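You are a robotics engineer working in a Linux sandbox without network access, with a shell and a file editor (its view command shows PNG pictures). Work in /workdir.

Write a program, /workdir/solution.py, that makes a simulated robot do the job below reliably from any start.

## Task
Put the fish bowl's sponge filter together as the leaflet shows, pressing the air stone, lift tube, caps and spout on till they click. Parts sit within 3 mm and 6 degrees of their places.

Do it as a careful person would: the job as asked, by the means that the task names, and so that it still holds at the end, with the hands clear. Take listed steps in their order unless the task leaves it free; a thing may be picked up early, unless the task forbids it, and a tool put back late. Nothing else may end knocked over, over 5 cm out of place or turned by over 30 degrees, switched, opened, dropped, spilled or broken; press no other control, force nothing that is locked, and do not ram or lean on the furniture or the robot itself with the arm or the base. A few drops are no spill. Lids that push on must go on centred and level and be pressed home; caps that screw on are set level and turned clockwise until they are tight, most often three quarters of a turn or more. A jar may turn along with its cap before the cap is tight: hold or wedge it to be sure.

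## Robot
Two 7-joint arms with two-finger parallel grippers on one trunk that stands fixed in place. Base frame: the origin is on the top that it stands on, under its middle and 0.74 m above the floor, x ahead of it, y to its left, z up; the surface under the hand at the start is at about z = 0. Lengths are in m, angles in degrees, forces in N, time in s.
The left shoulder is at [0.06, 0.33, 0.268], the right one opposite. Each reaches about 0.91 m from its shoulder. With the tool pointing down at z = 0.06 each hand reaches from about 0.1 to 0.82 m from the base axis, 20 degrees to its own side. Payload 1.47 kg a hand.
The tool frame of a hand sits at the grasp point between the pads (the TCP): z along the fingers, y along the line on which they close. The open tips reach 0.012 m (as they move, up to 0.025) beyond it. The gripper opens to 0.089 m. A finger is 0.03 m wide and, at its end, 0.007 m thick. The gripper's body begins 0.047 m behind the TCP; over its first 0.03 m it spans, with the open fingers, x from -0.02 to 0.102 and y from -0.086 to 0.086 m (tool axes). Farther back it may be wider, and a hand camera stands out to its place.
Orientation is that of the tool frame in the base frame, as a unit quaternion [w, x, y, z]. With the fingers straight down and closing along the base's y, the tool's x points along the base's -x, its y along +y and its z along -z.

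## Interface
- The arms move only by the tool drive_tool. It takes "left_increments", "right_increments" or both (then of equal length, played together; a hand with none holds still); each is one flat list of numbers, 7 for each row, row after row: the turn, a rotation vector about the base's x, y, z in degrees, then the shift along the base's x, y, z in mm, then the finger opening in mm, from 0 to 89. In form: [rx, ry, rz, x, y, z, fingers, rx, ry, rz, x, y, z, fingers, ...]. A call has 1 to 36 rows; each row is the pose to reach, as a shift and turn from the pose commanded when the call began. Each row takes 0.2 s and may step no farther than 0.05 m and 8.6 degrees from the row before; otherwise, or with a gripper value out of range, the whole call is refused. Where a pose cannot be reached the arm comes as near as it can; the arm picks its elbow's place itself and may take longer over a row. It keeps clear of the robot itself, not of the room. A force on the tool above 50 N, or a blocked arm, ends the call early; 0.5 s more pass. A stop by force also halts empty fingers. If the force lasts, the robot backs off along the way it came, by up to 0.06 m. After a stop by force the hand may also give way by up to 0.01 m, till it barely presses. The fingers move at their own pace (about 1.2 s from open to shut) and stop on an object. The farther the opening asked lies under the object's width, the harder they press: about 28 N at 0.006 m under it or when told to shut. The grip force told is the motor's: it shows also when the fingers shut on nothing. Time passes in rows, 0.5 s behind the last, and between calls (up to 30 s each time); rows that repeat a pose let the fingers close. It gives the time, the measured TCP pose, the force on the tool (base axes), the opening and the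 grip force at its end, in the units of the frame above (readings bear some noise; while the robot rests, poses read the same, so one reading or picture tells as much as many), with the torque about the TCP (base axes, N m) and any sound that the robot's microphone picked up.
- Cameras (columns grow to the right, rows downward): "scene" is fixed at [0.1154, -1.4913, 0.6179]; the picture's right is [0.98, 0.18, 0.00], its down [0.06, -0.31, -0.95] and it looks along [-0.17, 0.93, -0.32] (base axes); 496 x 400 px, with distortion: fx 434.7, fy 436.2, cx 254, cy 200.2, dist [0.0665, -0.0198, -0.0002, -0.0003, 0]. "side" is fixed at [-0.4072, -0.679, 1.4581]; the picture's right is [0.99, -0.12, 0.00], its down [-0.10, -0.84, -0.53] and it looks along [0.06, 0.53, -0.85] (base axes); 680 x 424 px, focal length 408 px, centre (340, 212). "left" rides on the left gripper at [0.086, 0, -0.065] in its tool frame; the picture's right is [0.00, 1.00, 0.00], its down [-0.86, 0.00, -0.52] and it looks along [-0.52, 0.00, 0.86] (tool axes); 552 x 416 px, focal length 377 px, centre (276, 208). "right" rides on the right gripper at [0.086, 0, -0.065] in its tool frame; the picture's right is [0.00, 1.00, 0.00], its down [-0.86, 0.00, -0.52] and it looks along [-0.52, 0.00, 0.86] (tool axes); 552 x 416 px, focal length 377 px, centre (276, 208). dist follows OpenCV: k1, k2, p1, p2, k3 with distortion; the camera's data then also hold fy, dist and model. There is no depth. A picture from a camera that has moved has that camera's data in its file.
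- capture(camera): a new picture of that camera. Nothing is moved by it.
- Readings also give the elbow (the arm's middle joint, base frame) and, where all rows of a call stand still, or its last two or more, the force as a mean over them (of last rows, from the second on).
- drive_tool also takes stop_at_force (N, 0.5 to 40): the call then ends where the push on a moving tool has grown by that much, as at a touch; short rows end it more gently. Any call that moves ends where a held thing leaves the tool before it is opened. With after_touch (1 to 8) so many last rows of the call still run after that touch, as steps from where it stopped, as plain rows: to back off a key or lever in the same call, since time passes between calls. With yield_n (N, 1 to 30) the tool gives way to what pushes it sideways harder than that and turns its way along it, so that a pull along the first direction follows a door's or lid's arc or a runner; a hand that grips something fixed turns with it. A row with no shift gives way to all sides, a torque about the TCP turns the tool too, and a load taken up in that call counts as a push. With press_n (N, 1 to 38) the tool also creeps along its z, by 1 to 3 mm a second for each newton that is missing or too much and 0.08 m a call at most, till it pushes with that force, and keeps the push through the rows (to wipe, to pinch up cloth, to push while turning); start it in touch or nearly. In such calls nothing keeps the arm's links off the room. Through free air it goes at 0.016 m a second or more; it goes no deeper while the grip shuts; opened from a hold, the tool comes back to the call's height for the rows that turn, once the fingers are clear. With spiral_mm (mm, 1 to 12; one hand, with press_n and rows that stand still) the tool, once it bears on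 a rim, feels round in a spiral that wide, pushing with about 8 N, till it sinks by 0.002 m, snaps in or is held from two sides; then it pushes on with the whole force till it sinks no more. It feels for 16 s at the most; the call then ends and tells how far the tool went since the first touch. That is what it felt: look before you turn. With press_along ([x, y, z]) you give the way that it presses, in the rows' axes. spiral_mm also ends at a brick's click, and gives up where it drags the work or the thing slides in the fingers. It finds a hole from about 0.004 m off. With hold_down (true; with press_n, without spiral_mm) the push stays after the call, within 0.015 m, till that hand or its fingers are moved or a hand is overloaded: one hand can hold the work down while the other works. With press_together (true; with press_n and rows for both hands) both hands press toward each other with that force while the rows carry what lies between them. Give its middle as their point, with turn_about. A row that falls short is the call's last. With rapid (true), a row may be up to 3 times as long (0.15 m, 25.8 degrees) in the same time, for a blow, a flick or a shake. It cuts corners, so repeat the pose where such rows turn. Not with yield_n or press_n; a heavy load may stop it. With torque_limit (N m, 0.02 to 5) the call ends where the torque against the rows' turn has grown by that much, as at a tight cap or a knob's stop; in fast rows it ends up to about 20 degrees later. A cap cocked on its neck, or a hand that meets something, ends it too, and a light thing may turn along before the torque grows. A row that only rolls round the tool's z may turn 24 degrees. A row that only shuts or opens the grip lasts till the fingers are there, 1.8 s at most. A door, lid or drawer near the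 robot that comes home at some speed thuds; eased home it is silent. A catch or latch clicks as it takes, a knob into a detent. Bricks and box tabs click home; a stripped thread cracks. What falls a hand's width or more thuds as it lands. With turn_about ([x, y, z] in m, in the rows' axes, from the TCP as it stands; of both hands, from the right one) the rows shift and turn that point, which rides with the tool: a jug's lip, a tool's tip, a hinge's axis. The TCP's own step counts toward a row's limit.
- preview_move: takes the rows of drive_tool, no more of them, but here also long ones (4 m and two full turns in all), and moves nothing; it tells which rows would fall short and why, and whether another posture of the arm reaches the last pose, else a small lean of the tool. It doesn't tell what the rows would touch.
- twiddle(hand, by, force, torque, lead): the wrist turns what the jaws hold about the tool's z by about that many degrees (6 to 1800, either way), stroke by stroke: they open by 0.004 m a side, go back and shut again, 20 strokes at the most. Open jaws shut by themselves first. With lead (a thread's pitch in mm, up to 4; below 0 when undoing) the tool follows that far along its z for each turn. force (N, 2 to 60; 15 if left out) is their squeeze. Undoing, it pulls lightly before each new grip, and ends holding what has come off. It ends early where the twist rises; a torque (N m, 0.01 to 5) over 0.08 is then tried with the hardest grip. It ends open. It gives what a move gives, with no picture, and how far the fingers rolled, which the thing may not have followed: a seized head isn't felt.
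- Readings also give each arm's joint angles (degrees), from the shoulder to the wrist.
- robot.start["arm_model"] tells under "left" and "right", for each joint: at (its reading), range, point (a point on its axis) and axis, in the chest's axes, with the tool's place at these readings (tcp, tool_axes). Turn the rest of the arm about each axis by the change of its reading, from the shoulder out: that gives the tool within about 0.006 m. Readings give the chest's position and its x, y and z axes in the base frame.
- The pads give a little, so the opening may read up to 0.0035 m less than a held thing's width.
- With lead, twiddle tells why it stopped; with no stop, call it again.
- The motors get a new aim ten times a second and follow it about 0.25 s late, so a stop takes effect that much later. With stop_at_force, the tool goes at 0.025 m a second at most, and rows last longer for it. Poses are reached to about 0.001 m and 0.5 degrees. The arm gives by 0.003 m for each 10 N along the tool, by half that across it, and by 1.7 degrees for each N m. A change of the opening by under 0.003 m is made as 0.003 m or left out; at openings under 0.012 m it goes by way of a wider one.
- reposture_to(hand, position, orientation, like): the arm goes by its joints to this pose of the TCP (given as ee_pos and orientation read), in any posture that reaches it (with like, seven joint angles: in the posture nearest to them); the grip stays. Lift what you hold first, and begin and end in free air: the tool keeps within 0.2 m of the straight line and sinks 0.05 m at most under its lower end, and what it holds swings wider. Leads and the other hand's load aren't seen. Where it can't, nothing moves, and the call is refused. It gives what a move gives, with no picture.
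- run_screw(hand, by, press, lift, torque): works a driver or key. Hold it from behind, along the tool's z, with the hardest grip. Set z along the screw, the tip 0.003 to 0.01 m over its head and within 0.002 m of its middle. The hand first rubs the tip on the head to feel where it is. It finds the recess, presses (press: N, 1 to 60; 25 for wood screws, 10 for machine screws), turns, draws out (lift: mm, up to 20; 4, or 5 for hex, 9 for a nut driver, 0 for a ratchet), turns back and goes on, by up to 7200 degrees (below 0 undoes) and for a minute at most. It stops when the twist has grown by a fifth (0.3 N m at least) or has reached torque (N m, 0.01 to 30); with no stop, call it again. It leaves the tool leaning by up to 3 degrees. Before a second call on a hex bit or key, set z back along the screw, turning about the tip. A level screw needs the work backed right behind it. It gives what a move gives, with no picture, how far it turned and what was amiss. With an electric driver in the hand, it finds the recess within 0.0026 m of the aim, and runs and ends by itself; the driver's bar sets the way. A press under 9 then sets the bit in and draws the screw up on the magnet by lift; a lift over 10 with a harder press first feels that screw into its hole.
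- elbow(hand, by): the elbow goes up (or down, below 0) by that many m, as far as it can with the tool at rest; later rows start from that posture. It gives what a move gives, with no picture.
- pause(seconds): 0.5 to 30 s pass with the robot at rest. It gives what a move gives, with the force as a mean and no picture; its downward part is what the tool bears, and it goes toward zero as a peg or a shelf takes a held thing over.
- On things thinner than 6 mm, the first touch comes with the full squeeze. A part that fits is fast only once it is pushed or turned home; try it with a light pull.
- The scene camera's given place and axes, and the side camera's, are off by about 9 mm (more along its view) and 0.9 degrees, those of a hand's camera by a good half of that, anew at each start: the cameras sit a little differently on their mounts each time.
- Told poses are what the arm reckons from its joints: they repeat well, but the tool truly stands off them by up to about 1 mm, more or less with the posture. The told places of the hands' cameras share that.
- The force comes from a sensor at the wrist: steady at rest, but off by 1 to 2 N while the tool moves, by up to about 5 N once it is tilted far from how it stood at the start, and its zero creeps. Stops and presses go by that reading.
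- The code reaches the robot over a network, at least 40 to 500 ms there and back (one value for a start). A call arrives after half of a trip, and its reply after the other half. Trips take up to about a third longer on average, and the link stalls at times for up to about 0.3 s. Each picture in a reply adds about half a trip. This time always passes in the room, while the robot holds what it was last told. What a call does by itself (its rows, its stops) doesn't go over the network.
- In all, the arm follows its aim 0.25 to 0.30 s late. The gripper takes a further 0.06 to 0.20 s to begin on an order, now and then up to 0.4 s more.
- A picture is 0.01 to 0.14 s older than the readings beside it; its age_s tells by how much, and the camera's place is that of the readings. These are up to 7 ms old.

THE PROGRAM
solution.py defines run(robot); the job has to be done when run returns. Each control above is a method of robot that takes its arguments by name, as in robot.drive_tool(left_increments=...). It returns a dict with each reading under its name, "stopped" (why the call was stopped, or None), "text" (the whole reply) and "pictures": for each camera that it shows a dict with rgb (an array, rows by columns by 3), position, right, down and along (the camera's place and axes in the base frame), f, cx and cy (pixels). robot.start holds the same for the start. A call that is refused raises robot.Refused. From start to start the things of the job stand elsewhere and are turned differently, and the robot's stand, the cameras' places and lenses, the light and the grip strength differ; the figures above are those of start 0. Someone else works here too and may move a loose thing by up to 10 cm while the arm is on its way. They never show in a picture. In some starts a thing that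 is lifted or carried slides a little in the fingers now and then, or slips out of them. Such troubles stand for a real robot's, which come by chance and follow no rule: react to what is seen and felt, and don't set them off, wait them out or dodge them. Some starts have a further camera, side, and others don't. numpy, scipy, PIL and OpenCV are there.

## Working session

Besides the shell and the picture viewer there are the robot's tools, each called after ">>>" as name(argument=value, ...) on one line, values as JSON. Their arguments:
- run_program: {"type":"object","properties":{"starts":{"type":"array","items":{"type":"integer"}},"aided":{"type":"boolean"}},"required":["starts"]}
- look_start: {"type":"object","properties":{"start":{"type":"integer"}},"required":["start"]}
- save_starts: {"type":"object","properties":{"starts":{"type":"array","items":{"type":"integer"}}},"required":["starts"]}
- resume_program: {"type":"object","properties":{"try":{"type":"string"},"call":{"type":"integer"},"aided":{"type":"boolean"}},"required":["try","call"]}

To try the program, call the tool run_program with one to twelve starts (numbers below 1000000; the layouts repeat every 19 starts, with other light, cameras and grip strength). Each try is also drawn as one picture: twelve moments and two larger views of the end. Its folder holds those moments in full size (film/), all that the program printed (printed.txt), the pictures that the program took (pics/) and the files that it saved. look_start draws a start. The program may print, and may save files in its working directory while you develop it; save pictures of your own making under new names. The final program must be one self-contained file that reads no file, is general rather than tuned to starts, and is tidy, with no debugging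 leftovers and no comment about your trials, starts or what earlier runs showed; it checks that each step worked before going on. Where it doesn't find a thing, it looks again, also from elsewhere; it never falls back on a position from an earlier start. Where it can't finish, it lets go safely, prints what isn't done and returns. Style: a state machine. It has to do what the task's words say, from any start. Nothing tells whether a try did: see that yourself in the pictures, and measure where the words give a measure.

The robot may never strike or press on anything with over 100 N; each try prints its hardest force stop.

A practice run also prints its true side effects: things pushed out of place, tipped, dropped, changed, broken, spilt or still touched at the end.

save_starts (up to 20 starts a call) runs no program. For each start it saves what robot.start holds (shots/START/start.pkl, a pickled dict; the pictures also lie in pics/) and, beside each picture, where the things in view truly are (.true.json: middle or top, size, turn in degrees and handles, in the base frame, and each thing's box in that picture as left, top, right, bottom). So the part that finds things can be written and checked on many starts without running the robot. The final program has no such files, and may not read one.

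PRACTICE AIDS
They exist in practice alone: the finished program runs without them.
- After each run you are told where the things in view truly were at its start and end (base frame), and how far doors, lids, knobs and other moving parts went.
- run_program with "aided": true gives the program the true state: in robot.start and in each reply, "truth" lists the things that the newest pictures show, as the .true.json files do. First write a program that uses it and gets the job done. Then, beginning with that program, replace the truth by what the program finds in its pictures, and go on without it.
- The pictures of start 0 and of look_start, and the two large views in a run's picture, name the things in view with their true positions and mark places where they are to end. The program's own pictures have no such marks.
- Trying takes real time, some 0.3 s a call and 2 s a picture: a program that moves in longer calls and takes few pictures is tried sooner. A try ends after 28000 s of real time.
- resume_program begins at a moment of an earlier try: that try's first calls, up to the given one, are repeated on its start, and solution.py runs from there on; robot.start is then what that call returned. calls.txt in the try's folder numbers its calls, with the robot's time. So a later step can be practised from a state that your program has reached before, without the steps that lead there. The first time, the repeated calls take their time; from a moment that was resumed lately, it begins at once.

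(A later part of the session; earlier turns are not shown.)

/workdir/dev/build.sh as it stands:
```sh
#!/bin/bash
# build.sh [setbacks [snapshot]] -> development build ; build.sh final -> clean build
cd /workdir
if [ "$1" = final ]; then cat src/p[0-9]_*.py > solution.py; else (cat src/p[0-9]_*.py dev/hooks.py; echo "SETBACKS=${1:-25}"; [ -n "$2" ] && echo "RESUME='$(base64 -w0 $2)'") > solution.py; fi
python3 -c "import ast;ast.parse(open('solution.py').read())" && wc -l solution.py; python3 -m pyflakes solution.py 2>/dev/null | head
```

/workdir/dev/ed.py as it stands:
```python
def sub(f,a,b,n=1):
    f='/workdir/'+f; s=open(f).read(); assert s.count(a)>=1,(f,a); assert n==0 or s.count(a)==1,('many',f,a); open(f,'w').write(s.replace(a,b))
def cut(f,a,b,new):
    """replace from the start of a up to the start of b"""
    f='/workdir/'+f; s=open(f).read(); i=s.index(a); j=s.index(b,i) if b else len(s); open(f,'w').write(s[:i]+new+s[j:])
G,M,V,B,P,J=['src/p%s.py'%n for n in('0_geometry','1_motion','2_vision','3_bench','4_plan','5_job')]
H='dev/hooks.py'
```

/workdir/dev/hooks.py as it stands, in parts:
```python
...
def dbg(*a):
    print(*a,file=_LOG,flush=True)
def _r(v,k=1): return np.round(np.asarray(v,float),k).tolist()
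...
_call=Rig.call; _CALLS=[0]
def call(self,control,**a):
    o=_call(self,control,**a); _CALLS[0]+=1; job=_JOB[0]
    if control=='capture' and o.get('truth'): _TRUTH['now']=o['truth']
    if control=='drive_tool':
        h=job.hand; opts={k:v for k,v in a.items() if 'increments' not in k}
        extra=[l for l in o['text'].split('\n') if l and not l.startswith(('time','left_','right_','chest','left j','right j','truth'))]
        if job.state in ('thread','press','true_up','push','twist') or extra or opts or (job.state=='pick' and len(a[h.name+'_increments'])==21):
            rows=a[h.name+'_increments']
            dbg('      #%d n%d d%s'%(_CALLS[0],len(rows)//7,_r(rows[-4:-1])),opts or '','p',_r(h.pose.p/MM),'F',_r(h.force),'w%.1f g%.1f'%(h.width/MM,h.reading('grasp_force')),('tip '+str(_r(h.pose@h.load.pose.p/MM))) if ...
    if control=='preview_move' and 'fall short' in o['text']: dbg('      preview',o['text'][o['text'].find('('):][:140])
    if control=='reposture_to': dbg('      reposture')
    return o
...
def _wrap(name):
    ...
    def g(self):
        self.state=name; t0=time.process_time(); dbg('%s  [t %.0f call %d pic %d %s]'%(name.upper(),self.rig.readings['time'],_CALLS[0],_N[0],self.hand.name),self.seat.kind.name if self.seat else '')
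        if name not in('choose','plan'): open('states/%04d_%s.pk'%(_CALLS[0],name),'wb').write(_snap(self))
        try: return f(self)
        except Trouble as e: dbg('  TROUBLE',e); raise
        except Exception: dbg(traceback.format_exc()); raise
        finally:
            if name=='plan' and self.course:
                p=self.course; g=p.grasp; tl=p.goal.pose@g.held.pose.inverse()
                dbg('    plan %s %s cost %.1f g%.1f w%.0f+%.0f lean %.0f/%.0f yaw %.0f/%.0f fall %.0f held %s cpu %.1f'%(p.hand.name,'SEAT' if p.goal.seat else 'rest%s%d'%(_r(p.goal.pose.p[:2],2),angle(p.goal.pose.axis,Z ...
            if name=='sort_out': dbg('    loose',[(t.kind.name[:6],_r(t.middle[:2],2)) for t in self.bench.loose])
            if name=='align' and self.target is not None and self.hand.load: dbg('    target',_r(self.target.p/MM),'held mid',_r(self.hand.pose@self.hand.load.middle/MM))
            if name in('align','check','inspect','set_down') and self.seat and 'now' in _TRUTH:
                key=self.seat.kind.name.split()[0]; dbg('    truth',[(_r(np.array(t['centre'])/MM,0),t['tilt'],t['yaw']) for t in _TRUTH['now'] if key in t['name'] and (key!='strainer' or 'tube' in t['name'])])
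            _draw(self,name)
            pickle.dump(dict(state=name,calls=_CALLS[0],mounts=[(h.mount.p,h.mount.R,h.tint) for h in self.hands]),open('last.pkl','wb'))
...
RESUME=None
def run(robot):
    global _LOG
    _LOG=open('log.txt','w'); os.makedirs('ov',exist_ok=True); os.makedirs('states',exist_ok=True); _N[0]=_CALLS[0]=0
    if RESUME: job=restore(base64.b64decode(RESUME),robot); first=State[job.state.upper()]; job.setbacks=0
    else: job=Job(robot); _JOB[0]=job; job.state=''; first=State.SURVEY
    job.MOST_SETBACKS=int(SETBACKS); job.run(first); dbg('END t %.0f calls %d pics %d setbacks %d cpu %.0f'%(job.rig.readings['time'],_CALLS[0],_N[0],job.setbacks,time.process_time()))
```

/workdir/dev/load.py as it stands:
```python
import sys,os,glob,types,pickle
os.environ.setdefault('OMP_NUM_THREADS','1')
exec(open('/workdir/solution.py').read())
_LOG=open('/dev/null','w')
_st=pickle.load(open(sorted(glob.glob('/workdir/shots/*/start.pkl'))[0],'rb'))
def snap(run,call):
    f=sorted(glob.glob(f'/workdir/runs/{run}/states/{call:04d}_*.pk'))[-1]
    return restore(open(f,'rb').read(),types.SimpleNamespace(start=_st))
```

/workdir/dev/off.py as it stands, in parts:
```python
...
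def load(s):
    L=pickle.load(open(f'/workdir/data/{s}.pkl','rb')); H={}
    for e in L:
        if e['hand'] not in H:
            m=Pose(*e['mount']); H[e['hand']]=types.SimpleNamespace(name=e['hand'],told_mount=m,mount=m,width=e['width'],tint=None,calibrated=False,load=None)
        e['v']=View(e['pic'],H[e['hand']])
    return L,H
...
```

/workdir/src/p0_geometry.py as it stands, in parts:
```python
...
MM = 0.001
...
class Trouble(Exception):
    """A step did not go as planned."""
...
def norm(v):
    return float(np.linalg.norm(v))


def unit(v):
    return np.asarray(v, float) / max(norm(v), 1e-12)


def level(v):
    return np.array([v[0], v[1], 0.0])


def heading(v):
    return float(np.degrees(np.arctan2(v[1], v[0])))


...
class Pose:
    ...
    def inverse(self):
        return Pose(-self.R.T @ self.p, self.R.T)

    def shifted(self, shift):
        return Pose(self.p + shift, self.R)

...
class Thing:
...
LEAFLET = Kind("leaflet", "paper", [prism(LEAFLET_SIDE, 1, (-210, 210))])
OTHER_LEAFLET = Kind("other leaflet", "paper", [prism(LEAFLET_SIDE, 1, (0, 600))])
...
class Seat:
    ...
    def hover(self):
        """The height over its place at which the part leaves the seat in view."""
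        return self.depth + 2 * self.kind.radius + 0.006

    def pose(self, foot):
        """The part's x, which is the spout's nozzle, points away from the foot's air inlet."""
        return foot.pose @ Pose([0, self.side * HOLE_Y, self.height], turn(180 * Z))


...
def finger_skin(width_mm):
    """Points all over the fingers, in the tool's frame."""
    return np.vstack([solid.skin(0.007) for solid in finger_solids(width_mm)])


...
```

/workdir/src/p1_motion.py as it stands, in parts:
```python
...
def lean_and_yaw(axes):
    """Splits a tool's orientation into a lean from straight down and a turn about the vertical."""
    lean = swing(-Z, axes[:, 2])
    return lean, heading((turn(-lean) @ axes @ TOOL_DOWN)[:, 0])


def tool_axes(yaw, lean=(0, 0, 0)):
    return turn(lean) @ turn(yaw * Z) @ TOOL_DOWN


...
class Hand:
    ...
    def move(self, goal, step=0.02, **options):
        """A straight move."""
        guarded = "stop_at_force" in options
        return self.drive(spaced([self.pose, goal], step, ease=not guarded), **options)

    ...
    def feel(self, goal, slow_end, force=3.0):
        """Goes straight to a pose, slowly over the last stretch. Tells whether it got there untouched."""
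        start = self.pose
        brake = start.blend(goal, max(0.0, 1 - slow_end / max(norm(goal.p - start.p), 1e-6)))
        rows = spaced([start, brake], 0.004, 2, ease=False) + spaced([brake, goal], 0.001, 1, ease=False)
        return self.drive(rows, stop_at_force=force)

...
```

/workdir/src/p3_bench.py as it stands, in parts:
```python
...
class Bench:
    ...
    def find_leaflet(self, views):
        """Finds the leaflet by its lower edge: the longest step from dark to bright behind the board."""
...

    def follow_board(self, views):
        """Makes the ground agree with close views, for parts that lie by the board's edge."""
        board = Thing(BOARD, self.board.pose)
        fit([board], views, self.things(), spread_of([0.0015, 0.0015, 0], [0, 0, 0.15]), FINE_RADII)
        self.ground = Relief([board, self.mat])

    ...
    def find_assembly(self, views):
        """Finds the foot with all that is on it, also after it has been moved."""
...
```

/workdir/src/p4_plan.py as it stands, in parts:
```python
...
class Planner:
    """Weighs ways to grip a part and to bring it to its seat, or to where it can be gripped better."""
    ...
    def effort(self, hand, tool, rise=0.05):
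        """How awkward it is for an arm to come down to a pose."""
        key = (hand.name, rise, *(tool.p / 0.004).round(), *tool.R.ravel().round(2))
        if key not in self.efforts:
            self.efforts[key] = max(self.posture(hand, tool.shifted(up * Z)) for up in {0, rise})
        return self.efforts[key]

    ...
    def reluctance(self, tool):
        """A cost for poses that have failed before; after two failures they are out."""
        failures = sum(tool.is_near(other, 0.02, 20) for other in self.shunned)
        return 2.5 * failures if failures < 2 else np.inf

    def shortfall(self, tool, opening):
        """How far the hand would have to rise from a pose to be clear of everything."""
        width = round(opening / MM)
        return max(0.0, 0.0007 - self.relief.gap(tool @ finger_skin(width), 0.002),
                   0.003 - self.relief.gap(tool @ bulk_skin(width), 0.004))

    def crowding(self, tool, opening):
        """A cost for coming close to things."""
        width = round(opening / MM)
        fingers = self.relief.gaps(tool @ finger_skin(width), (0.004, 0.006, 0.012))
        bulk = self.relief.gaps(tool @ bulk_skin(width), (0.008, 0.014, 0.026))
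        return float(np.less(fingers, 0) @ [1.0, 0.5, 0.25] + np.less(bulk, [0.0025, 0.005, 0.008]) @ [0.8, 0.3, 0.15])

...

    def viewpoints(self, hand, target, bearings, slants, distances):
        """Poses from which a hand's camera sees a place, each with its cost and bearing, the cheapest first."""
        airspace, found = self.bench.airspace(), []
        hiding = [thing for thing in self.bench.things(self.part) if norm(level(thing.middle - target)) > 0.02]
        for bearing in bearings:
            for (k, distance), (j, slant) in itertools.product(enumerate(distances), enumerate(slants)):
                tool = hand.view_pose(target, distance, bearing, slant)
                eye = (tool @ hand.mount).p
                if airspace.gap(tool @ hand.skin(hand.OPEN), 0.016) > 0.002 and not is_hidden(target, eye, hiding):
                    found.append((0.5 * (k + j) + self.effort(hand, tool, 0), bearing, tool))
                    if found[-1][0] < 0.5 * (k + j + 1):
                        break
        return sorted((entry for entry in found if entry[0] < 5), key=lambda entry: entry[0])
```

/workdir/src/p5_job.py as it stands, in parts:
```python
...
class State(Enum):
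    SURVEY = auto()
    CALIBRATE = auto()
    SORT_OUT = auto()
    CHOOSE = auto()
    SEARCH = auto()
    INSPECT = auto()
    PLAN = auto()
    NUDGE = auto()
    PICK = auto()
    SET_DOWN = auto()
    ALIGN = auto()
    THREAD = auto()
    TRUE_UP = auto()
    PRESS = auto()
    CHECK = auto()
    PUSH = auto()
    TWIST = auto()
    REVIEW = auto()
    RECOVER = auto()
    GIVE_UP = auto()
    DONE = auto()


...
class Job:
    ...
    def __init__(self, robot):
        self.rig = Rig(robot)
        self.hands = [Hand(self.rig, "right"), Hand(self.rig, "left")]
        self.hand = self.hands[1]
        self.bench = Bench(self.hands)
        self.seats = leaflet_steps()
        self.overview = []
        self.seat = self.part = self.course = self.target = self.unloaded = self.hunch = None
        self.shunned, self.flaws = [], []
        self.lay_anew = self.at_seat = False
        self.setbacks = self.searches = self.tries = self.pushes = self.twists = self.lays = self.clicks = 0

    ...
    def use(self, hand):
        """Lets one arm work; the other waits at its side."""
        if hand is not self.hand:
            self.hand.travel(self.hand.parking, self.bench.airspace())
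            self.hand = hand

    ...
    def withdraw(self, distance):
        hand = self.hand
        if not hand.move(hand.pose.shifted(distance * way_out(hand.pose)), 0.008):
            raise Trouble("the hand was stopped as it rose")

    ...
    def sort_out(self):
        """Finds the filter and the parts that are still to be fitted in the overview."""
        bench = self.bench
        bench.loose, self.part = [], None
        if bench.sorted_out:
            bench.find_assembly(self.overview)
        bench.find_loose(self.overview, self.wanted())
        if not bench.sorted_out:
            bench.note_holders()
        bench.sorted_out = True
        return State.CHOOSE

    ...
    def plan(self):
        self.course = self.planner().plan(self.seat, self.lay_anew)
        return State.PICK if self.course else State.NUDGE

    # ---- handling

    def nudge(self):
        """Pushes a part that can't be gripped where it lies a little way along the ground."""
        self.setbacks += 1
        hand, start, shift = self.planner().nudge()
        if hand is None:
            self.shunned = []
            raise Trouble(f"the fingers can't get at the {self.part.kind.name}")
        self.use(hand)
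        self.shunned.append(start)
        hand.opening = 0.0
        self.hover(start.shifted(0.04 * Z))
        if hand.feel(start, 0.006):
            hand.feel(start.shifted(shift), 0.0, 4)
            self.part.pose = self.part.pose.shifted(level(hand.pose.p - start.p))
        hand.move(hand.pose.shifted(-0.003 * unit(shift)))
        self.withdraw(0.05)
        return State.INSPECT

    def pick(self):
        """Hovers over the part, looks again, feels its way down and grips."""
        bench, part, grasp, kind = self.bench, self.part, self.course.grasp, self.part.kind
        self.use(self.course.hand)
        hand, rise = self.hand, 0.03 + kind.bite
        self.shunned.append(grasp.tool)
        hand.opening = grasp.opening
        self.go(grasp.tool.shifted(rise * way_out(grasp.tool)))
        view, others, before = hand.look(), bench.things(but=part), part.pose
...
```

```bash
cd /workdir && python3 - <<'E'
exec(open('dev/ed.py').read())
sub(P,'''    def viewpoints(self''','''    def leaflet_stroke(self, part):
        """A stroke of the shut fingers that slides the leaflet back from a part: hand, start and shift."""
        leaflet, best = self.bench.leaflets[0].pose, (12.0, None, None, None)
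        way, beside = leaflet.R[:, 0], (leaflet.inverse() @ part.middle)[1]
        for aside, degrees, quarter in itertools.product(np.arange(-0.1, 0.11, 0.02), (10, 20, 35), range(4)):
            axes = tool_axes(heading(way) + 90 * quarter, degrees * np.cross(way, Z))
            tips = finger_skin(0) @ axes.T
            tips = tips[tips[:, 2] < tips[:, 2].min() + 0.006]
            place = [-(tips @ way).max(), np.clip(beside + aside, -0.19, 0.19), 0.016 - tips[:, 2].min()]
            start = Pose(leaflet @ place, axes)
            if self.shortfall(start, 0) == 0:
                cost = abs(aside) / 0.03 + self.crowding(start, 0) + self.reluctance(start)
                for hand in self.hands:
                    spent = cost + max(self.effort(hand, start), self.effort(hand, start.shifted(0.027 * way)))
                    if spent < best[0]:
                        best = (spent, hand, start, 0.027 * way)
        return best[1:]

    def viewpoints(self''')
sub(B,'''    def follow_board''','''    def is_by_leaflet(self, thing):
        x, y, _ = (self.leaflets[0].pose.inverse() @ thing.corners).T
        return x.max() > -0.025 and np.abs(y).min() < 0.23

    def follow_board''')
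sub(J,'''    NUDGE = auto()''','''    MAKE_ROOM = auto()
    NUDGE = auto()''')
sub(J,'''        return State.PICK if self.course else State.NUDGE
''','''        if self.course:
            return State.PICK
        return State.MAKE_ROOM if self.bench.is_by_leaflet(self.part) and not self.leaflet_moved else State.NUDGE
''')
cut(J,'    def nudge(self):','    def pick(self):','''    def stroke(self, hand, start, shift, force):
        """Comes down with shut fingers, pushes along the ground and rises. Tells how far it has pushed."""
        self.use(hand)
        self.shunned.append(start)
        hand.opening = 0.0
        self.hover(start.shifted(0.04 * Z))
        if hand.feel(start, 0.006):
            hand.feel(start.shifted(shift), 0.0, force)
        pushed = level(hand.pose.p - start.p)
        hand.move(hand.pose.shifted(-0.003 * unit(shift)))
        self.withdraw(0.05)
        return pushed

    def make_room(self):
        """Slides the leaflet back by a finger's breadth where it keeps the fingers from a part."""
        planner = Planner(self.bench, self.hands, self.hand, None, self.shunned)
        hand, start, shift = planner.leaflet_stroke(self.part)
        if hand is None:
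            return State.NUDGE
        self.leaflet_moved = norm(self.stroke(hand, start, shift, 8)) > 0.012
        self.setbacks += 1
        return State.SURVEY

    def nudge(self):
        """Pushes a part that can't be gripped where it lies a little way along the ground."""
        self.setbacks += 1
        hand, start, shift = self.planner().nudge()
        if hand is None:
            self.shunned = []
            raise Trouble(f"the fingers can't get at the {self.part.kind.name}")
        self.part.pose = self.part.pose.shifted(self.stroke(hand, start, shift, 4))
        return State.INSPECT

''')
sub(J,"self.lay_anew = self.at_seat = False","self.lay_anew = self.at_seat = self.leaflet_moved = False")
sub(J,'''        if bench.sorted_out:
            bench.find_assembly(self.overview)
''','''        if bench.sorted_out:
            bench.find_leaflet(self.overview)
            bench.find_assembly(self.overview)
''')
E
dev/build.sh; cat > /tmp/s7.py <<'E'
exec(open('/workdir/dev/load.py').read())
for call in (59,98):
  for push in (0,.012,.022):
    job=snap('026_start7',call); b=job.bench
    b.leaflets=[Thing(LEAFLET,b.leaflets[0].pose.shifted((push-.002)*X)),Thing(OTHER_LEAFLET,b.leaflets[1].pose)]
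    job.shunned=[]; t=time.time(); p=job.planner().plan(job.seat); print(call,push,b.is_by_leaflet(job.part))
    if p:
        g=p.grasp; print('  ',p.hand.name,p.cost,g.cost,g.width,g.opening,(g.tool.p/MM).round(1),lean_and_yaw(g.tool.R),(g.held.middle/MM).round(1),time.time()-t)
    else:
        h,s,d=Planner(b,job.hands,job.hand).leaflet_stroke(job.part); print('  stroke',h.name,(s.p/MM).round(),lean_and_yaw(s.R))
        h,s,d=job.planner().nudge(); print('  nudge',h and (h.name,(s.p/MM).round(),lean_and_yaw(s.R),d))
E
OMP_NUM_THREADS=1 python3 /tmp/s7.py
```

```text
2463 solution.py
59 0 True
  stroke right [484. 282.  41.] (array([-2.93547473e-03, -1.99999998e+01,  0.00000000e+00]), -90.00840951566838)
  nudge ('left', array([479., 304.,  29.]), (array([-14.14213562, -14.14213562,   0.        ]), 89.99999999999999), array([-7.34788079e-18, -4.00000000e-02,  0.00000000e+00]))
59 0.012 True
   left 13.82222377251617 2.5 0.01 0.024 [487.2 283.3  28.3] (array([ 1.05347049, -4.88776022,  0.        ]), 12.1630312026611) [ 6.   0.  22.8] 9.91875958442688
59 0.022 False
   left 11.680719149004776 1.2 0.01 0.024 [493.1 284.6  27.8] (array([-0.,  0.,  0.]), 12.163031202661102) [10.   0.  22.8] 10.545937299728394
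98 0 True
  stroke right [484. 283.  40.] (array([-5.13708077e-03, -3.49999996e+01,  0.00000000e+00]), -90.00840951566838)
  nudge ('right', array([478., 310.,  27.]), (array([-3.6739404e-15, -2.0000000e+01,  0.0000000e+00]), -90.00000000000001), array([-5.5109106e-18, -3.0000000e-02,  0.0000000e+00]))
98 0.012 True
   right 15.193647440815386 3.3 0.01 0.024 [484.2 283.1  28.1] (array([  0.10654684, -14.99962159,   0.        ]), 0.40698237045246) [ 6.   0.  22.3] 10.13731050491333
98 0.022 False
   left 12.647809608995413 2.1 0.01 0.024 [495.9 285.7  27.8] (array([-0.,  0.,  0.]), 12.406982370452464) [12.  -0.  22.8] 10.26715874671936
```

>>> run_program(starts=[7,26], aided=true)

```text
start 7: the program ran to its end; ended at 1430 s after 877 calls; force stops 0; side effects: none; picture: runs/030_start7/film.png
truly, at the start (base frame, m): strainer tube middle [0.415, 0.23, 0.055], turned -90.0 degrees; coarse filter sponge middle [0.227, 0.361, 0.02], turned 95.0 degrees; fine filter sponge middle [0.369, -0.131, 0.025], turned -118.0 degrees; strainer tube middle [0.355, 0.23, 0.055], turned -90.0 degrees; coarse filter sponge middle [0.369, 0.35, 0.025], turned 95.0 degrees; fine filter sponge middle [0.231, 0.191, 0.02], turned 26.0 degrees; air stone middle [0.485, 0.283, 0.005], turned -65.0 degrees; lift tube middle [0.415, 0.02, 0.058], turned -90.0 degrees; filter spout middle [0.219, -0.093, 0.011], turned -92.0 degrees; strainer cap middle [0.3, 0.107, 0.016], turned 86.0 degrees; strainer cap middle [0.468, 0.35, 0.016], turned -158.0 degrees; candle cup middle [0.44, 0.445, 0.026], turned -90.0 degrees; candle cup middle [0.36, 0.445, 0.026], turned -90.0 degrees; filter foot middle [0.386, 0.125, 0.028], turned -90.0 degrees; drip dish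 middle [0.45, 0.52, 0.016], turned -90.0 degrees; drip dish middle [0.365, 0.52, 0.016], turned -90.0 degrees
truly, at the end (base frame, m): strainer tube middle [0.379, 0.092, 0.061], turned -101.0 degrees; coarse filter sponge middle [0.379, 0.091, 0.051], turned 52.0 degrees; fine filter sponge middle [0.379, 0.092, 0.082], turned -85.0 degrees; strainer tube middle [0.378, 0.159, 0.061], turned -180.0 degrees; coarse filter sponge middle [0.378, 0.16, 0.051], turned -4.0 degrees; fine filter sponge middle [0.379, 0.16, 0.082], turned 106.0 degrees; lift tube middle [0.379, 0.126, 0.082], turned 75.0 degrees; filter spout middle [0.37, 0.126, 0.137], turned -90.0 degrees; strainer cap middle [0.378, 0.159, 0.105], turned -2.0 degrees; strainer cap middle [0.379, 0.092, 0.105], turned 174.0 degrees; pink candle middle [0.27, 0.688, 0.059], turned -90.0 degrees; green candle middle [0.27, 0.643, 0.059], turned -90.0 degrees; cream candle middle [0.27, 0.598, 0.059], turned -90.0 degrees; crystal ball middle [0.28, 0.93, 0.028], turned -90.0 degrees; candle block middle [0.27, 0.643, 0.022], turned -90.0 degrees; crystal ball middle [0.36, 0.93, 0.028], turned -90.0 degrees
air stone fitted
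lift tube fitted
strainer tube fitted
thread: the strainer tube does not go on
strainer tube fitted
thread: the coarse sponge does not go on
thread: the coarse sponge does not go on
coarse sponge fitted
coarse sponge fitted
fine sponge fitted
thread: the fine sponge does not go on
fine sponge fitted
cap fitted
cap fitted
spout fitted
the filter is put together

start 26: the program ran to its end; ended at 1223 s after 709 calls; force stops 0; side effects: none; picture: runs/030_start26/film.png
truly, at the start (base frame, m): strainer tube middle [0.415, 0.23, 0.055], turned -90.0 degrees; coarse filter sponge middle [0.227, 0.361, 0.02], turned 95.0 degrees; fine filter sponge middle [0.369, -0.131, 0.025], turned -118.0 degrees; strainer tube middle [0.355, 0.23, 0.055], turned -90.0 degrees; coarse filter sponge middle [0.369, 0.35, 0.025], turned 95.0 degrees; fine filter sponge middle [0.231, 0.191, 0.02], turned 26.0 degrees; air stone middle [0.485, 0.283, 0.005], turned -65.0 degrees; lift tube middle [0.415, 0.02, 0.058], turned -90.0 degrees; filter spout middle [0.219, -0.093, 0.011], turned -92.0 degrees; strainer cap middle [0.3, 0.107, 0.016], turned 86.0 degrees; strainer cap middle [0.468, 0.35, 0.016], turned -158.0 degrees; candle cup middle [0.44, 0.445, 0.026], turned -90.0 degrees; candle cup middle [0.36, 0.445, 0.026], turned -90.0 degrees; drip dish middle [0.45, 0.52, 0.016], turned -90.0 degrees; drip dish middle [0.365, 0.52, 0.016], turned -90.0 degrees; cream candle middle [0.27, 0.598, 0.059], turned -90.0 degrees
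truly, at the end (base frame, m): strainer tube middle [0.382, 0.092, 0.061], turned 173.0 degrees; coarse filter sponge middle [0.382, 0.093, 0.051], turned 84.0 degrees; fine filter sponge middle [0.382, 0.093, 0.082], turned 149.0 degrees; coarse filter sponge middle [0.38, 0.161, 0.051], turned 1.0 degrees; fine filter sponge middle [0.38, 0.161, 0.082], turned 115.0 degrees; lift tube middle [0.381, 0.126, 0.082], turned 77.0 degrees; filter spout middle [0.373, 0.126, 0.137], turned -88.0 degrees; strainer cap middle [0.38, 0.16, 0.105], turned 0.0 degrees; strainer cap middle [0.382, 0.092, 0.105], turned 144.0 degrees; pink candle middle [0.27, 0.688, 0.059], turned -90.0 degrees; green candle middle [0.27, 0.643, 0.059], turned -90.0 degrees; cream candle middle [0.27, 0.598, 0.059], turned -90.0 degrees; crystal ball middle [0.28, 0.93, 0.028], turned -90.0 degrees; candle block middle [0.27, 0.643, 0.022], turned -90.0 degrees; crystal ball middle [0.36, 0.93, 0.028], turned -90.0 degrees; dark green work board middle [0.36, 0.725, 0.005], turned -90.0 degrees
air stone fitted
lift tube fitted
strainer tube fitted
strainer tube fitted
coarse sponge fitted
coarse sponge fitted
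fine sponge fitted
fine sponge fitted
cap fitted
cap fitted
spout fitted
the filter is put together
```

```bash
cd /workdir && grep -v '^ *$' runs/030_start7/log.txt | awk '/^PLAN/{p=1} p' | head -60 | cut -c1-170; echo; grep -n "TROUBLE\|^[A-Z_]*  \[" runs/030_start26/log.txt | head -24
```

```text
PLAN  [t 106 call 61 pic 15 left] air stone
MAKE_ROOM  [t 106 call 61 pic 15 left] air stone
      #71 n15 d[-0.4, -0.2, -39.5] {'stop_at_force': 3.0} p [483.7, 282.8, 41.0] F [2.3, -0.3, 0.3] w0.0 g23.3   
      #72 n7 d[26.9, 0.5, -0.3] {'stop_at_force': 8} p [510.4, 283.9, 41.6] F [1.2, 0.5, 2.5] w0.0 g22.5   
SURVEY  [t 146 call 74 pic 15 right] air stone
SORT_OUT  [t 155 call 83 pic 18 right] air stone
    fit foot 1 v [15, 16, 17] sup 0.98 d [2.3, 0.2, -0.4] r [0.0, -0.0, 0.1]
    loose [('strain', [0.36, 0.23]), ('lift t', [0.42, 0.02]), ('strain', [0.42, 0.23]), ('coarse', [0.23, 0.36]), ('coarse', [0.37, 0.35]), ('fine s', [0.37, -0.13]), ('
CHOOSE  [t 155 call 83 pic 18 right] air stone
INSPECT  [t 155 call 83 pic 18 right] air stone
    locate air stone [483.3, 282.9, 6.1] tilt 91 worth 0.86
    fit air stone 1 v [20, 21] sup 0.93 d [-0.2, -0.3, 0.4] r [-0.8, 1.5, -0.0]
    hollow 0.09
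    hollow 0.11
    fit air stone 1 v [20, 21] sup 0.92 d [0.7, 0.3, 0.2] r [-0.3, 0.2, -0.0]
    fit board 1 v [18, 19, 20, 21] sup 0.66 d [-1.4, -1.6, -0.0] r [-0.0, 0.0, -0.1]
    truth [([485.0, 283.0, 5.0], 91, -65.0)]
PLAN  [t 188 call 98 pic 22 left] air stone
    plan left rest[0.37, -0.06]90 cost 12.6 g2.5 w10+14 lean 0/0 yaw 12/-150 fall 0 held [10.0, -0.0, 22.8] cpu 9.8
PICK  [t 188 call 98 pic 22 left] air stone
    fit air stone 1 v [22] sup 0.91 d [1.2, 0.8, 0.2] r [0.0, -0.0, -0.6]
      overlap air stone 0.90
      #103 n14 d[0.2, -0.1, -43.1] {'stop_at_force': 3.0} p [494.8, 285.7, 27.6] F [-0.2, 0.2, -0.3] w24.5 g0.0   
      #104 n3 d[0.0, 0.0, 0.0]  p [494.8, 285.7, 27.6] F [-0.3, 0.3, -0.1] w10.5 g20.0   
SET_DOWN  [t 211 call 106 pic 23 left] air stone
    fit air stone 1 v [23] sup 0.84 d [-0.3, 0.1, -0.1] r [0.0, -0.0, 0.1]
    fit air stone 1 v [23] sup 0.84 d [-0.3, 0.1, -0.1] r [0.0, -0.0, 0.1]
    fit air stone 1 v [23] sup 1.00 d [1.3, 0.2, -2.0] r [-0.0, 3.4, 0.2]
      #114 n25 d[0.4, 0.4, -63.0] {'stop_at_force': 3.0} p [346.9, -67.0, 37.6] F [0.0, 0.1, -0.4] w10.5 g19.6   stopped in row 22 (left hand): FORCE tool got
    truth [([357.0, -63.0, 74.0], 90, 120.0)]
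INSPECT  [t 232 call 116 pic 24 left] air stone
    locate air stone [353.5, -62.6, 15.5] tilt 90 worth 0.84
    fit air stone 1 v [26, 27] sup 0.97 d [-0.2, -0.3, -0.0] r [-0.3, 0.7, 0.2]
    hollow 1.13
    hollow 0.02
    fit board 1 v [24, 25, 26, 27] sup 0.67 d [-1.2, 0.9, -0.0] r [0.0, 0.0, -0.2]
    truth [([355.0, -63.0, 14.0], 90, 120.0)]
PLAN  [t 250 call 129 pic 28 left] air stone
    plan left SEAT cost 8.1 g1.8 w10+14 lean 45/45 yaw 4/45 fall 0 held [-10.0, 0.0, 22.8] cpu 8.7
PICK  [t 250 call 129 pic 28 left] air stone
    fit air stone 1 v [28] sup 0.95 d [0.6, 0.4, -0.0] r [-0.0, 0.0, 0.3]
      overlap air stone 0.88
      #135 n21 d[0.1, 0.0, -47.0] {'stop_at_force': 3.0} p [362.9, -61.5, 37.4] F [-0.7, 0.4, 0.4] w24.1 g0.2   stopped in row 20 (left hand): FORCE tool got
      #137 n3 d[0.0, 0.0, 0.0]  p [363.4, -61.6, 38.3] F [-0.2, 0.3, -0.3] w10.5 g19.7   
ALIGN  [t 279 call 139 pic 29 left] air stone
    fit air stone 1 v [29] sup 0.95 d [-1.1, 0.2, 0.2] r [-0.1, 0.3, 0.1]
    fit foot 1 v [29] sup 0.74 d [0.0, 0.9, 0.6] r [-0.0, 0.0, 0.0]
    fit foot 1 v [29] sup 0.74 d [0.0, 1.0, 0.6] r [-0.0, 0.0, 0.0]
    fit foot 1 v [29] sup 0.74 d [0.0, 1.0, 0.6] r [-0.0, 0.0, 0.1]
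    target [380.4, 126.9, 41.2] held mid [381.9, 126.6, 74.0]
    truth [([382.0, 126.0, 74.0], 2, 180.0)]
THREAD  [t 283 call 142 pic 30 left] air stone
      #143 n3 d[-1.5, 0.2, -11.6] {'stop_at_force': 5} p [363.1, 109.8, 71.4] F [-0.1, 0.2, -0.3] w10.5 g18.5 tip [379.7, 126.9, 51.5]  
      #144 n2 d[0.6, 0.0, -1.3]  p [363.9, 109.8, 70.2] F [-0.1, 0.2, -0.6] w10.5 g19.1 tip [380.5, 126.9, 50.3]  
      #145 n10 d[0.0, 0.0, -9.1] {'stop_at_force': 6} p [363.6, 109.2, 61.7] F [-1.6, -2.3, 2.6] w9.9 g19.4 tip [380.3, 126.3, 41.9]  
PRESS  [t 288 call 145 pic 30 left] air stone
      #146 n4 d[0.0, 0.0, -3.7] {'stop_at_force': 5} p [363.5, 109.3, 61.7] F [-0.5, -0.4, 1.5] w9.9 g18.7 tip [380.3, 126.5, 42.0]  stopped in row 4 (left hand): FORCE t
      #147 n2 d[-0.1, -0.1, -1.5]  p [363.4, 109.3, 61.5] F [-0.3, -0.6, 4.2] w9.9 g18.8 tip [380.1, 126.4, 41.7]  
      #148 n2 d[-0.5, 0.2, -1.5]  p [363.5, 109.4, 60.9] F [-0.6, -0.3, 6.5] w9.9 g18.8 tip [380.3, 126.6, 41.2]  
      #149 n2 d[-0.6, 0.2, -1.5]  p [363.7, 109.1, 60.6] F [-1.4, 0.1, 9.2] w9.9 g19.0 tip [380.6, 126.3, 41.0]  

1:SURVEY  [t 0 call 0 pic 0 left] 
4:CALIBRATE  [t 21 call 15 pic 3 right] 
8:SORT_OUT  [t 71 call 43 pic 11 left] 
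10:CHOOSE  [t 71 call 43 pic 11 left] 
11:INSPECT  [t 71 call 43 pic 11 left] air stone
19:PLAN  [t 97 call 56 pic 14 left] air stone
20:MAKE_ROOM  [t 97 call 56 pic 14 left] air stone
23:SURVEY  [t 136 call 69 pic 14 right] air stone
24:SORT_OUT  [t 146 call 78 pic 17 right] air stone
27:CHOOSE  [t 146 call 78 pic 17 right] air stone
28:INSPECT  [t 146 call 78 pic 17 right] air stone
36:PLAN  [t 185 call 95 pic 21 left] air stone
38:PICK  [t 185 call 95 pic 21 left] air stone
43:SET_DOWN  [t 209 call 103 pic 22 left] air stone
47:INSPECT  [t 227 call 112 pic 23 left] air stone
54:PLAN  [t 244 call 125 pic 27 left] air stone
56:PICK  [t 244 call 125 pic 27 left] air stone
61:ALIGN  [t 276 call 139 pic 28 left] air stone
66:THREAD  [t 283 call 143 pic 29 left] air stone
75:PRESS  [t 295 call 151 pic 29 left] air stone
100:CHECK  [t 322 call 175 pic 29 left] air stone
105:PUSH  [t 322 call 176 pic 30 left] air stone
119:CHECK  [t 342 call 190 pic 30 left] air stone
124:CHOOSE  [t 342 call 191 pic 31 left] air stone
```

```bash
cd /workdir && python3 dev/th.py '030_start7' strainer | cut -c1-200 | head -40;  python3 dev/th.py '030_start7' sponge | cut -c1-200 | head -70
```

```text
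7 s r10 y91 err [1. 0. 0.] 1 +0.2-0.4:33 -0.1+0.7:32 -0.4-0.6:32 +1.4+0.5:33 -1.1-0.6:32 +0.8-0.8:32 +0.6+0.9:32 -0.7+0.5:32 +0.0-1.2:32 +0.0+2.4:32 -0.6+1.7:32 +0.3-1.9:32 REC
7 s r10 y91 err [ 0. -0.  0.] 1 -1.1-1.9:33 -1.6+0.6:33 +1.3-1.2:31 +1.3+0.4:33 +1.4+2.0:33 +0.4-0.3:33 +0.1+2.1:33 -1.6-0.7:33 +1.8-0.9:26 | +1.9-1.1:15 CHE
7 c r20 y-74 err [-1.  2.  1.] 0 +0.5+1.4:105 +0.0+0.5:105 +0.4+0.2:106 +0.4-0.4:105 +0.1+0.2:105 -0.6-0.1:105 -0.2-0.2:106 +0.0-0.6:105 REC
7 c r20 y-74 err [-0.  2.  0.] 1 -1.1+1.4:105 -0.5-1.0:105 +1.3-0.7:105 +0.9-0.8:105 -1.8+1.3:105 -1.7+1.0:105 +0.5-1.8:105 -1.7+0.4:105 REC
7 f r10 y-89 err [-0.  1.  1.] 2 +0.5+0.2:105 -0.4+0.2:105 +0.1-0.4:105 +0.2+2.2:105 +0.2+2.4:105 +0.2+0.9:105 -0.5-0.7:105 +0.9-0.8:103R +0.2-1.0:98R | +0.4-0.3:64R CHE
7 f r0 y-104 err [0. 2. 1.] 0 +0.8+0.4:105 +0.0+0.5:105 +0.4+0.5:105 +0.0+0.2:105 +0.4-0.5:105 -0.4+0.5:104 +0.4-0.5:105 -0.6+0.1:104 REC
7 f r0 y-104 err [0. 1. 1.] 2 +0.7-1.1:104 -0.5-0.4:105 -0.4-0.9:104 -0.2+1.8:104 -1.2+1.2:105 +0.1-2.1:105 -1.3+0.5:104 +1.6-0.1:102R +1.8+0.1:98R | +1.8+0.5:64R CHE
```

```bash
cd /workdir && for d in runs/02[0-9]_* runs/030_*; do [ -f $d/log.txt ] && { n=$(grep -c thud $d/log.txt); t=$(grep TROUBLE $d/log.txt | sed 's/ *TROUBLE //' | sort | uniq -c | tr -s ' ' | tr '\n' ';' | cut -c1-230); [ -n "$t" -o $n -gt 0 ] && echo "$(basename $d) thud$n $t"; }; done; cat dev/mock.py | head -80
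```

```text
020_start1 thud0  2 the cap is no longer under the hand; 1 the strainer tube does not go on;
020_start2 thud0  1 the coarse sponge does not go on; 4 the filter is not where it was;
020_start3 thud0  3 the coarse sponge does not go on; 1 the grip on the air stone is 4 mm wide;
021_start12 thud0  1 no grip on the spout is found; 1 the coarse sponge is no longer between the fingers; 1 the fine sponge is no longer between the fingers; 1 the hand was stopped as it rose; 2 the left arm was stopped on its way; 1 the right arm 
021_start13 thud0  1 the coarse sponge is not in its place; 3 the coarse sponge is not where it was seen;
021_start2 thud0  8 no camera gets a view of that place; 1 the strainer tube does not go on;
021_start4 thud0  1 the fine sponge does not go on; 1 the grip on the air stone is 2 mm wide;
021_start5 thud0  1 the coarse sponge does not go on; 1 the coarse sponge is not in its place; 1 the hand was stopped as it rose;
021_start9 thud0  1 the coarse sponge does not go on; 1 the coarse sponge is not in its place; 1 the fine sponge does not go on;
024_start11 thud0  2 the spout does not go on; 1 the spout is not where it was seen; 1 the strainer tube does not go on;
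024_start14 thud0  2 the coarse sponge does not go on;
024_start15 thud0  15 the foot can't be viewed from enough sides;
024_start16 thud0  2 the coarse sponge does not go on; 4 the fine sponge does not go on; 1 the fine sponge is not where it was seen; 3 the strainer tube does not go on;
024_start17 thud0  1 the grip on the coarse sponge is 32 mm wide;
024_start18 thud0  1 the cap is no longer in its place; 1 the cap is not where it was seen;
024_start2 thud0  2 the coarse sponge does not go on; 1 the coarse sponge is no longer between the fingers; 1 the hand was stopped as it rose;
024_start6 thud0  1 the coarse sponge does not go on; 1 the fine sponge is no longer between the fingers; 1 the right arm was stopped on its way;
024_start7 thud0  1 the coarse sponge does not go on; 6 the fingers met something on their way round the air stone; 1 the grip on the air stone is 4 mm wide; 1 the hand was stopped as it rose; 1 the right arm was stopped on its way;
024_start8 thud0  1 the cap is not where it was seen;
026_start0 thud0  1 the coarse sponge does not go on;
026_start1 thud0  1 the coarse sponge does not go on; 1 the fine sponge does not go on;
026_start10 thud0  1 the coarse sponge does not go on; 1 the grip on the coarse sponge is 33 mm wide;
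026_start12 thud0  1 the coarse sponge is no longer under the hand; 1 the strainer tube does not go on;
026_start13 thud0  1 the air stone does not go on; 1 the cap does not go on; 2 the fine sponge does not go on; 1 the strainer tube does not go on;
026_start15 thud0  1 the strainer tube does not go on;
026_start6 thud0  1 the air stone is no longer under the hand; 1 the strainer tube does not go on;
026_start7 thud0  1 the air stone is not where it was seen; 3 the fingers can't get at the air stone;
026_start9 thud0  1 the strainer tube does not go on;
030_start7 thud0  2 the coarse sponge does not go on; 1 the fine sponge does not go on; 1 the strainer tube does not go on;
# crude kinematic stand-in, only to smoke-test the program's logic:  mock.py start [drop:kind] [move:kind] [foot]
import sys,os,pickle,glob,types
exec(open('/workdir/solution.py').read())
S=int(sys.argv[1]); EV=sys.argv[2:]; rng=np.random.default_rng(S)
KINDS={k.name:k for k in list(globals().values()) if isinstance(k,Kind)}
c=pickle.load(open('/workdir/data/benches.pk','rb'))[S]; up=lambda ts:[Thing(KINDS[n],Pose(p,R)) for n,p,R in ts]
floor,leaf,hold,loose,foot=up(c['floor']),up(c['leaflets']),up(c['holders']),up(c['loose']),up(c['foot'])[0]
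ground=Relief(floor); stub=types.SimpleNamespace(ground=ground)
for t in loose:
    if t.kind in SPONGES+(CAP,) and t.tilt>120: t.pose=t.flipped().pose
    Bench.settle(stub,t)
COL={}
for n,r,b,g in SHADES: COL.setdefault(n,np.exp(BOARD_SHADE[2]+g+np.array([BOARD_SHADE[0]+r,0,BOARD_SHADE[1]+b]))-4)
st=pickle.load(open(sorted(glob.glob('/workdir/shots/*/start.pkl'))[0],'rb'))
class Mock:
    class Refused(Exception): pass
    def __init__(s):
        s.start=st; rig=Rig(s); s.h={n:Hand(rig,n) for n in('left','right')}; s.t=0; s.seats=leaflet_steps(); s.on=[]
        for h in s.h.values(): h.cmd=h.at=h.pose; h.w=.088; h.held=None; h.F=np.zeros(3); h.q=h.joints; h.true=h.told_mount@Pose(rng.normal(0,.003,3),turn(rng.normal(0,.3,3))); h.inn=None; h.ask=.088
    def reply(s,stopped=None,heard=None):
        o=dict(time=s.t,stopped=stopped,heard=heard,text=stopped or '',pictures={})
        for n,h in s.h.items():
            q=h.chain.solve(h.at); h.q=h.q if q is None else q; x,y,z,w=Rotation.from_matrix(h.at.R).as_quat()
            o.update({n+'_ee_pos':h.at.p,n+'_orientation':[w,x,y,z],n+'_force':h.F,n+'_gripper_width':h.w,n+'_grasp_force':20.*(h.held is not None),n+'_joint angles':h.q})
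        return o
    def preview_move(s,**a): return dict(text='fine')
    def pause(s,seconds): s.t+=seconds; return s.reply()
    def reposture_to(s,hand,position,orientation,like):
        w,x,y,z=orientation; h=s.h[hand]; h.cmd=h.at=Pose(position,Rotation.from_quat([x,y,z,w]).as_matrix()); s.carry(h); return s.reply()
    def carry(s,h):
        if h.held: h.held.pose=h.at@h.rel
    def seat_of(s,t,r=.012):
        for k in s.seats:
            if k.kind is t.kind and k.part in(None,t) and norm(level(k.pose(foot).p-t.pose.p))<r and t.tilt<10: return k
    def block(s,h,pose,spiral):
        pen=-ground.gap(pose@tip_skin(round(h.w/MM))); t=h.held
        if t:
            if t.kind in SPONGES and Thing(t.kind,pose@h.rel).tilt>150: h.rel=Thing(t.kind,h.rel).flipped().pose
            n=Thing(t.kind,pose@h.rel); k=s.seat_of(n) or (h.inn if h.inn else None)
            if k:
                home=k.pose(foot).p; off=norm(level(n.pose.p-home)); high=n.pose.p[2]-home[2]
                if high>k.depth: h.inn=None
                elif off<(.004 if spiral else .0008): h.inn=k
                return max(pen,(k.depth if not h.inn else .0015*(t.kind.clicks and t not in s.on))-high)
            if not any(norm(level(n.pose.p-x.pose.p))<.06 for x in hold): pen=max(pen,-ground.gap(n.corners))
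        else:
            for k in s.seats:
                if k.part and norm(level(k.part.pose.p-pose.p))<.006 and h.w<.025: pen=max(pen,k.part.corners[:,2].max()-(pose.p[2]-tip_reach(h.w)))
        return pen
    def release(s,h):
        t=h.held; h.held=None; k=h.inn; h.inn=None
        if k: k.part=t; t.pose=Pose(k.pose(foot).p,turn(heading(t.pose.R[:,0])*Z))
        else:
            if ground.gap(t.corners)>.02 or (t.tilt<45 and not t.kind.stands): t.pose=resting(t.kind,turn(rng.uniform(0,360)*Z)@turn(90*Y)@turn(77.5*Z),t.middle,ground).pose
            Bench.settle(stub,t)
    def drive_tool(s,stop_at_force=None,press_n=None,spiral_mm=None,press_along=None,**a):
        (key,rows),=a.items(); h=s.h[key.split('_')[0]]; rows=np.reshape(rows,(-1,7)); assert 1<=len(rows)<=36
        last=np.zeros(7); o=h.cmd; heard=stopped=None; f0=h.F[2]
        for r in rows:
            if norm(r[3:6]-last[3:6])>50 or norm(turn_vector(turn(r[:3])@turn(last[:3]).T))>8.6 or not 0<=r[6]<=89: raise s.Refused('row')
            last=r
        path=[Pose(o.p+r[3:6]*MM,turn(r[:3])@o.R) for r in rows]
        if spiral_mm: path=[o.shifted(-k*MM*Z) for k in range(80)]; stop_at_force=press_n
        noise=rng.normal(0,.0002,3)
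        for p in path:
            s.t+=.2; pen=max(0,s.block(h,p.shifted(noise),spiral_mm)); h.cmd=p; h.at=p.shifted(noise+pen*Z); h.F=pen/.0005*Z; s.carry(h)
            if h.held and h.inn and h.held.kind.clicks and h.F[2]>15 and h.held not in s.on and h.held.pose.p[2]-h.inn.pose(foot).p[2]<.003: s.on.append(h.held); heard='snap'
            if stop_at_force and h.F[2]-f0>stop_at_force: stopped='force'; h.cmd=h.at.shifted(-.0004*Z); h.F=.8*Z; break
            if h.held and h.at.p[2]>.13 and len(rows)>8 and not stop_at_force and 'drop:'+h.held.kind.name.split()[0] in EV and ground.gap(h.held.corners)>.03 and norm(level(h.at.p-foot.pose.p))<.3:
                EV.remove('drop:'+h.held.kind.name.split()[0]); h.held.pose=h.held.pose.shifted(level(floor[0].pose@[-.06,-.1,0]-h.held.middle)); s.release(h); h.w=h.ask; return s.reply('left the tool','thud')
        w=h.ask=rows[-1,6]*MM
        if h.held and w>max(h.w,.044*(h.held.kind in SPONGES and bool(h.inn)))+.002: s.release(h)
        if not h.held:
            for t in loose:
                pts=h.at.inverse()@t.pose@kind_skin(t.kind); pts=pts[(abs(pts[:,0])<.015)&(pts[:,2]<tip_reach(w))&(pts[:,2]>-.02)&(abs(pts[:,1])<h.w/2)]
                if len(pts) and np.ptp(pts[:,1])>w+.002 and w<h.w:
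                    t.pose=t.pose.shifted(-h.at.R[:,1]*(pts[:,1].max()+pts[:,1].min())/2); h.held=t; h.rel=h.at.inverse()@t.pose; h.w=w+.002 if t.kind in SPONGES else np.ptp(pts[:,1]); break
            else: h.w=w
        if h.held and h.held.kind in SPONGES: h.w=.044 if h.inn else w+.002
        if h.held and 'foot' in EV and h.held.kind is COARSE:
```

```bash
cd /workdir && python3 - <<'E'
exec(open('dev/ed.py').read())
sub(H,'''def call(self,control,**a):
    o=_call(self,control,**a); _CALLS[0]+=1; job=_JOB[0]
''','''DROPS=[]; _RNG=[None]
def call(self,control,**a):
    job=_JOB[0]; h=job.hand; key=h.name+'_increments'; dropped=False
    if control=='drive_tool' and job.state in('align','set_down') and h.load and h.load.kind.name.split()[0] in DROPS and len(a)==1 and len(a.get(key,[]))>7*9:
        DROPS.remove(h.load.kind.name.split()[0]); rows=np.reshape(a[key],(-1,7)); k=int(_RNG[0].uniform(.1,1)*len(rows))
        rows=np.vstack([rows[:k+1]]+[rows[k:k+1]]*4); rows[k-1:,6]+=26; a={key:rows.ravel().tolist()}; dropped=True
    o=_call(self,control,**a); _CALLS[0]+=1
    if dropped: o=dict(o,stopped='practice drop'); dbg('      PRACTICE DROP at',_r(h.pose.p/MM,0))
''')
sub(H,'''    if RESUME:''','''    _RNG[0]=np.random.default_rng(int(np.asarray(robot.start['pictures']['left']['rgb']).sum())+len(DROPS)) if 'pictures' in robot.start and robot.start['pictures'] else np.random.default_rng(1)
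    if RESUME:''')
E
cat > dev/build.sh <<'E'
#!/bin/bash
# build.sh [setbacks [snapshot]] -> development build (env DROPS="'lift','cap'", STOP=n parts); build.sh final -> clean build
cd /workdir
if [ "$1" = final ]; then cat src/p[0-9]_*.py > solution.py; else (cat src/p[0-9]_*.py dev/hooks.py; echo "SETBACKS=${1:-25}; DROPS=[$DROPS]; STOP=${STOP:-99}"; [ -n "$2" ] && echo "RESUME='$(base64 -w0 $2)'") > solution.py; fi
python3 -c "import ast;ast.parse(open('solution.py').read())" && wc -l solution.py; python3 -m pyflakes solution.py 2>/dev/null | head
E
python3 - <<'E'
exec(open('/workdir/dev/ed.py').read())
sub(H,'''        try: return f(self)
''','''        if name=='choose' and len(self.bench.fitted)>=STOP: return State.DONE
        try: return f(self)
''')
E
DROPS="'lift','strainer'" STOP=3 dev/build.sh 12
```

```text
2471 solution.py
```

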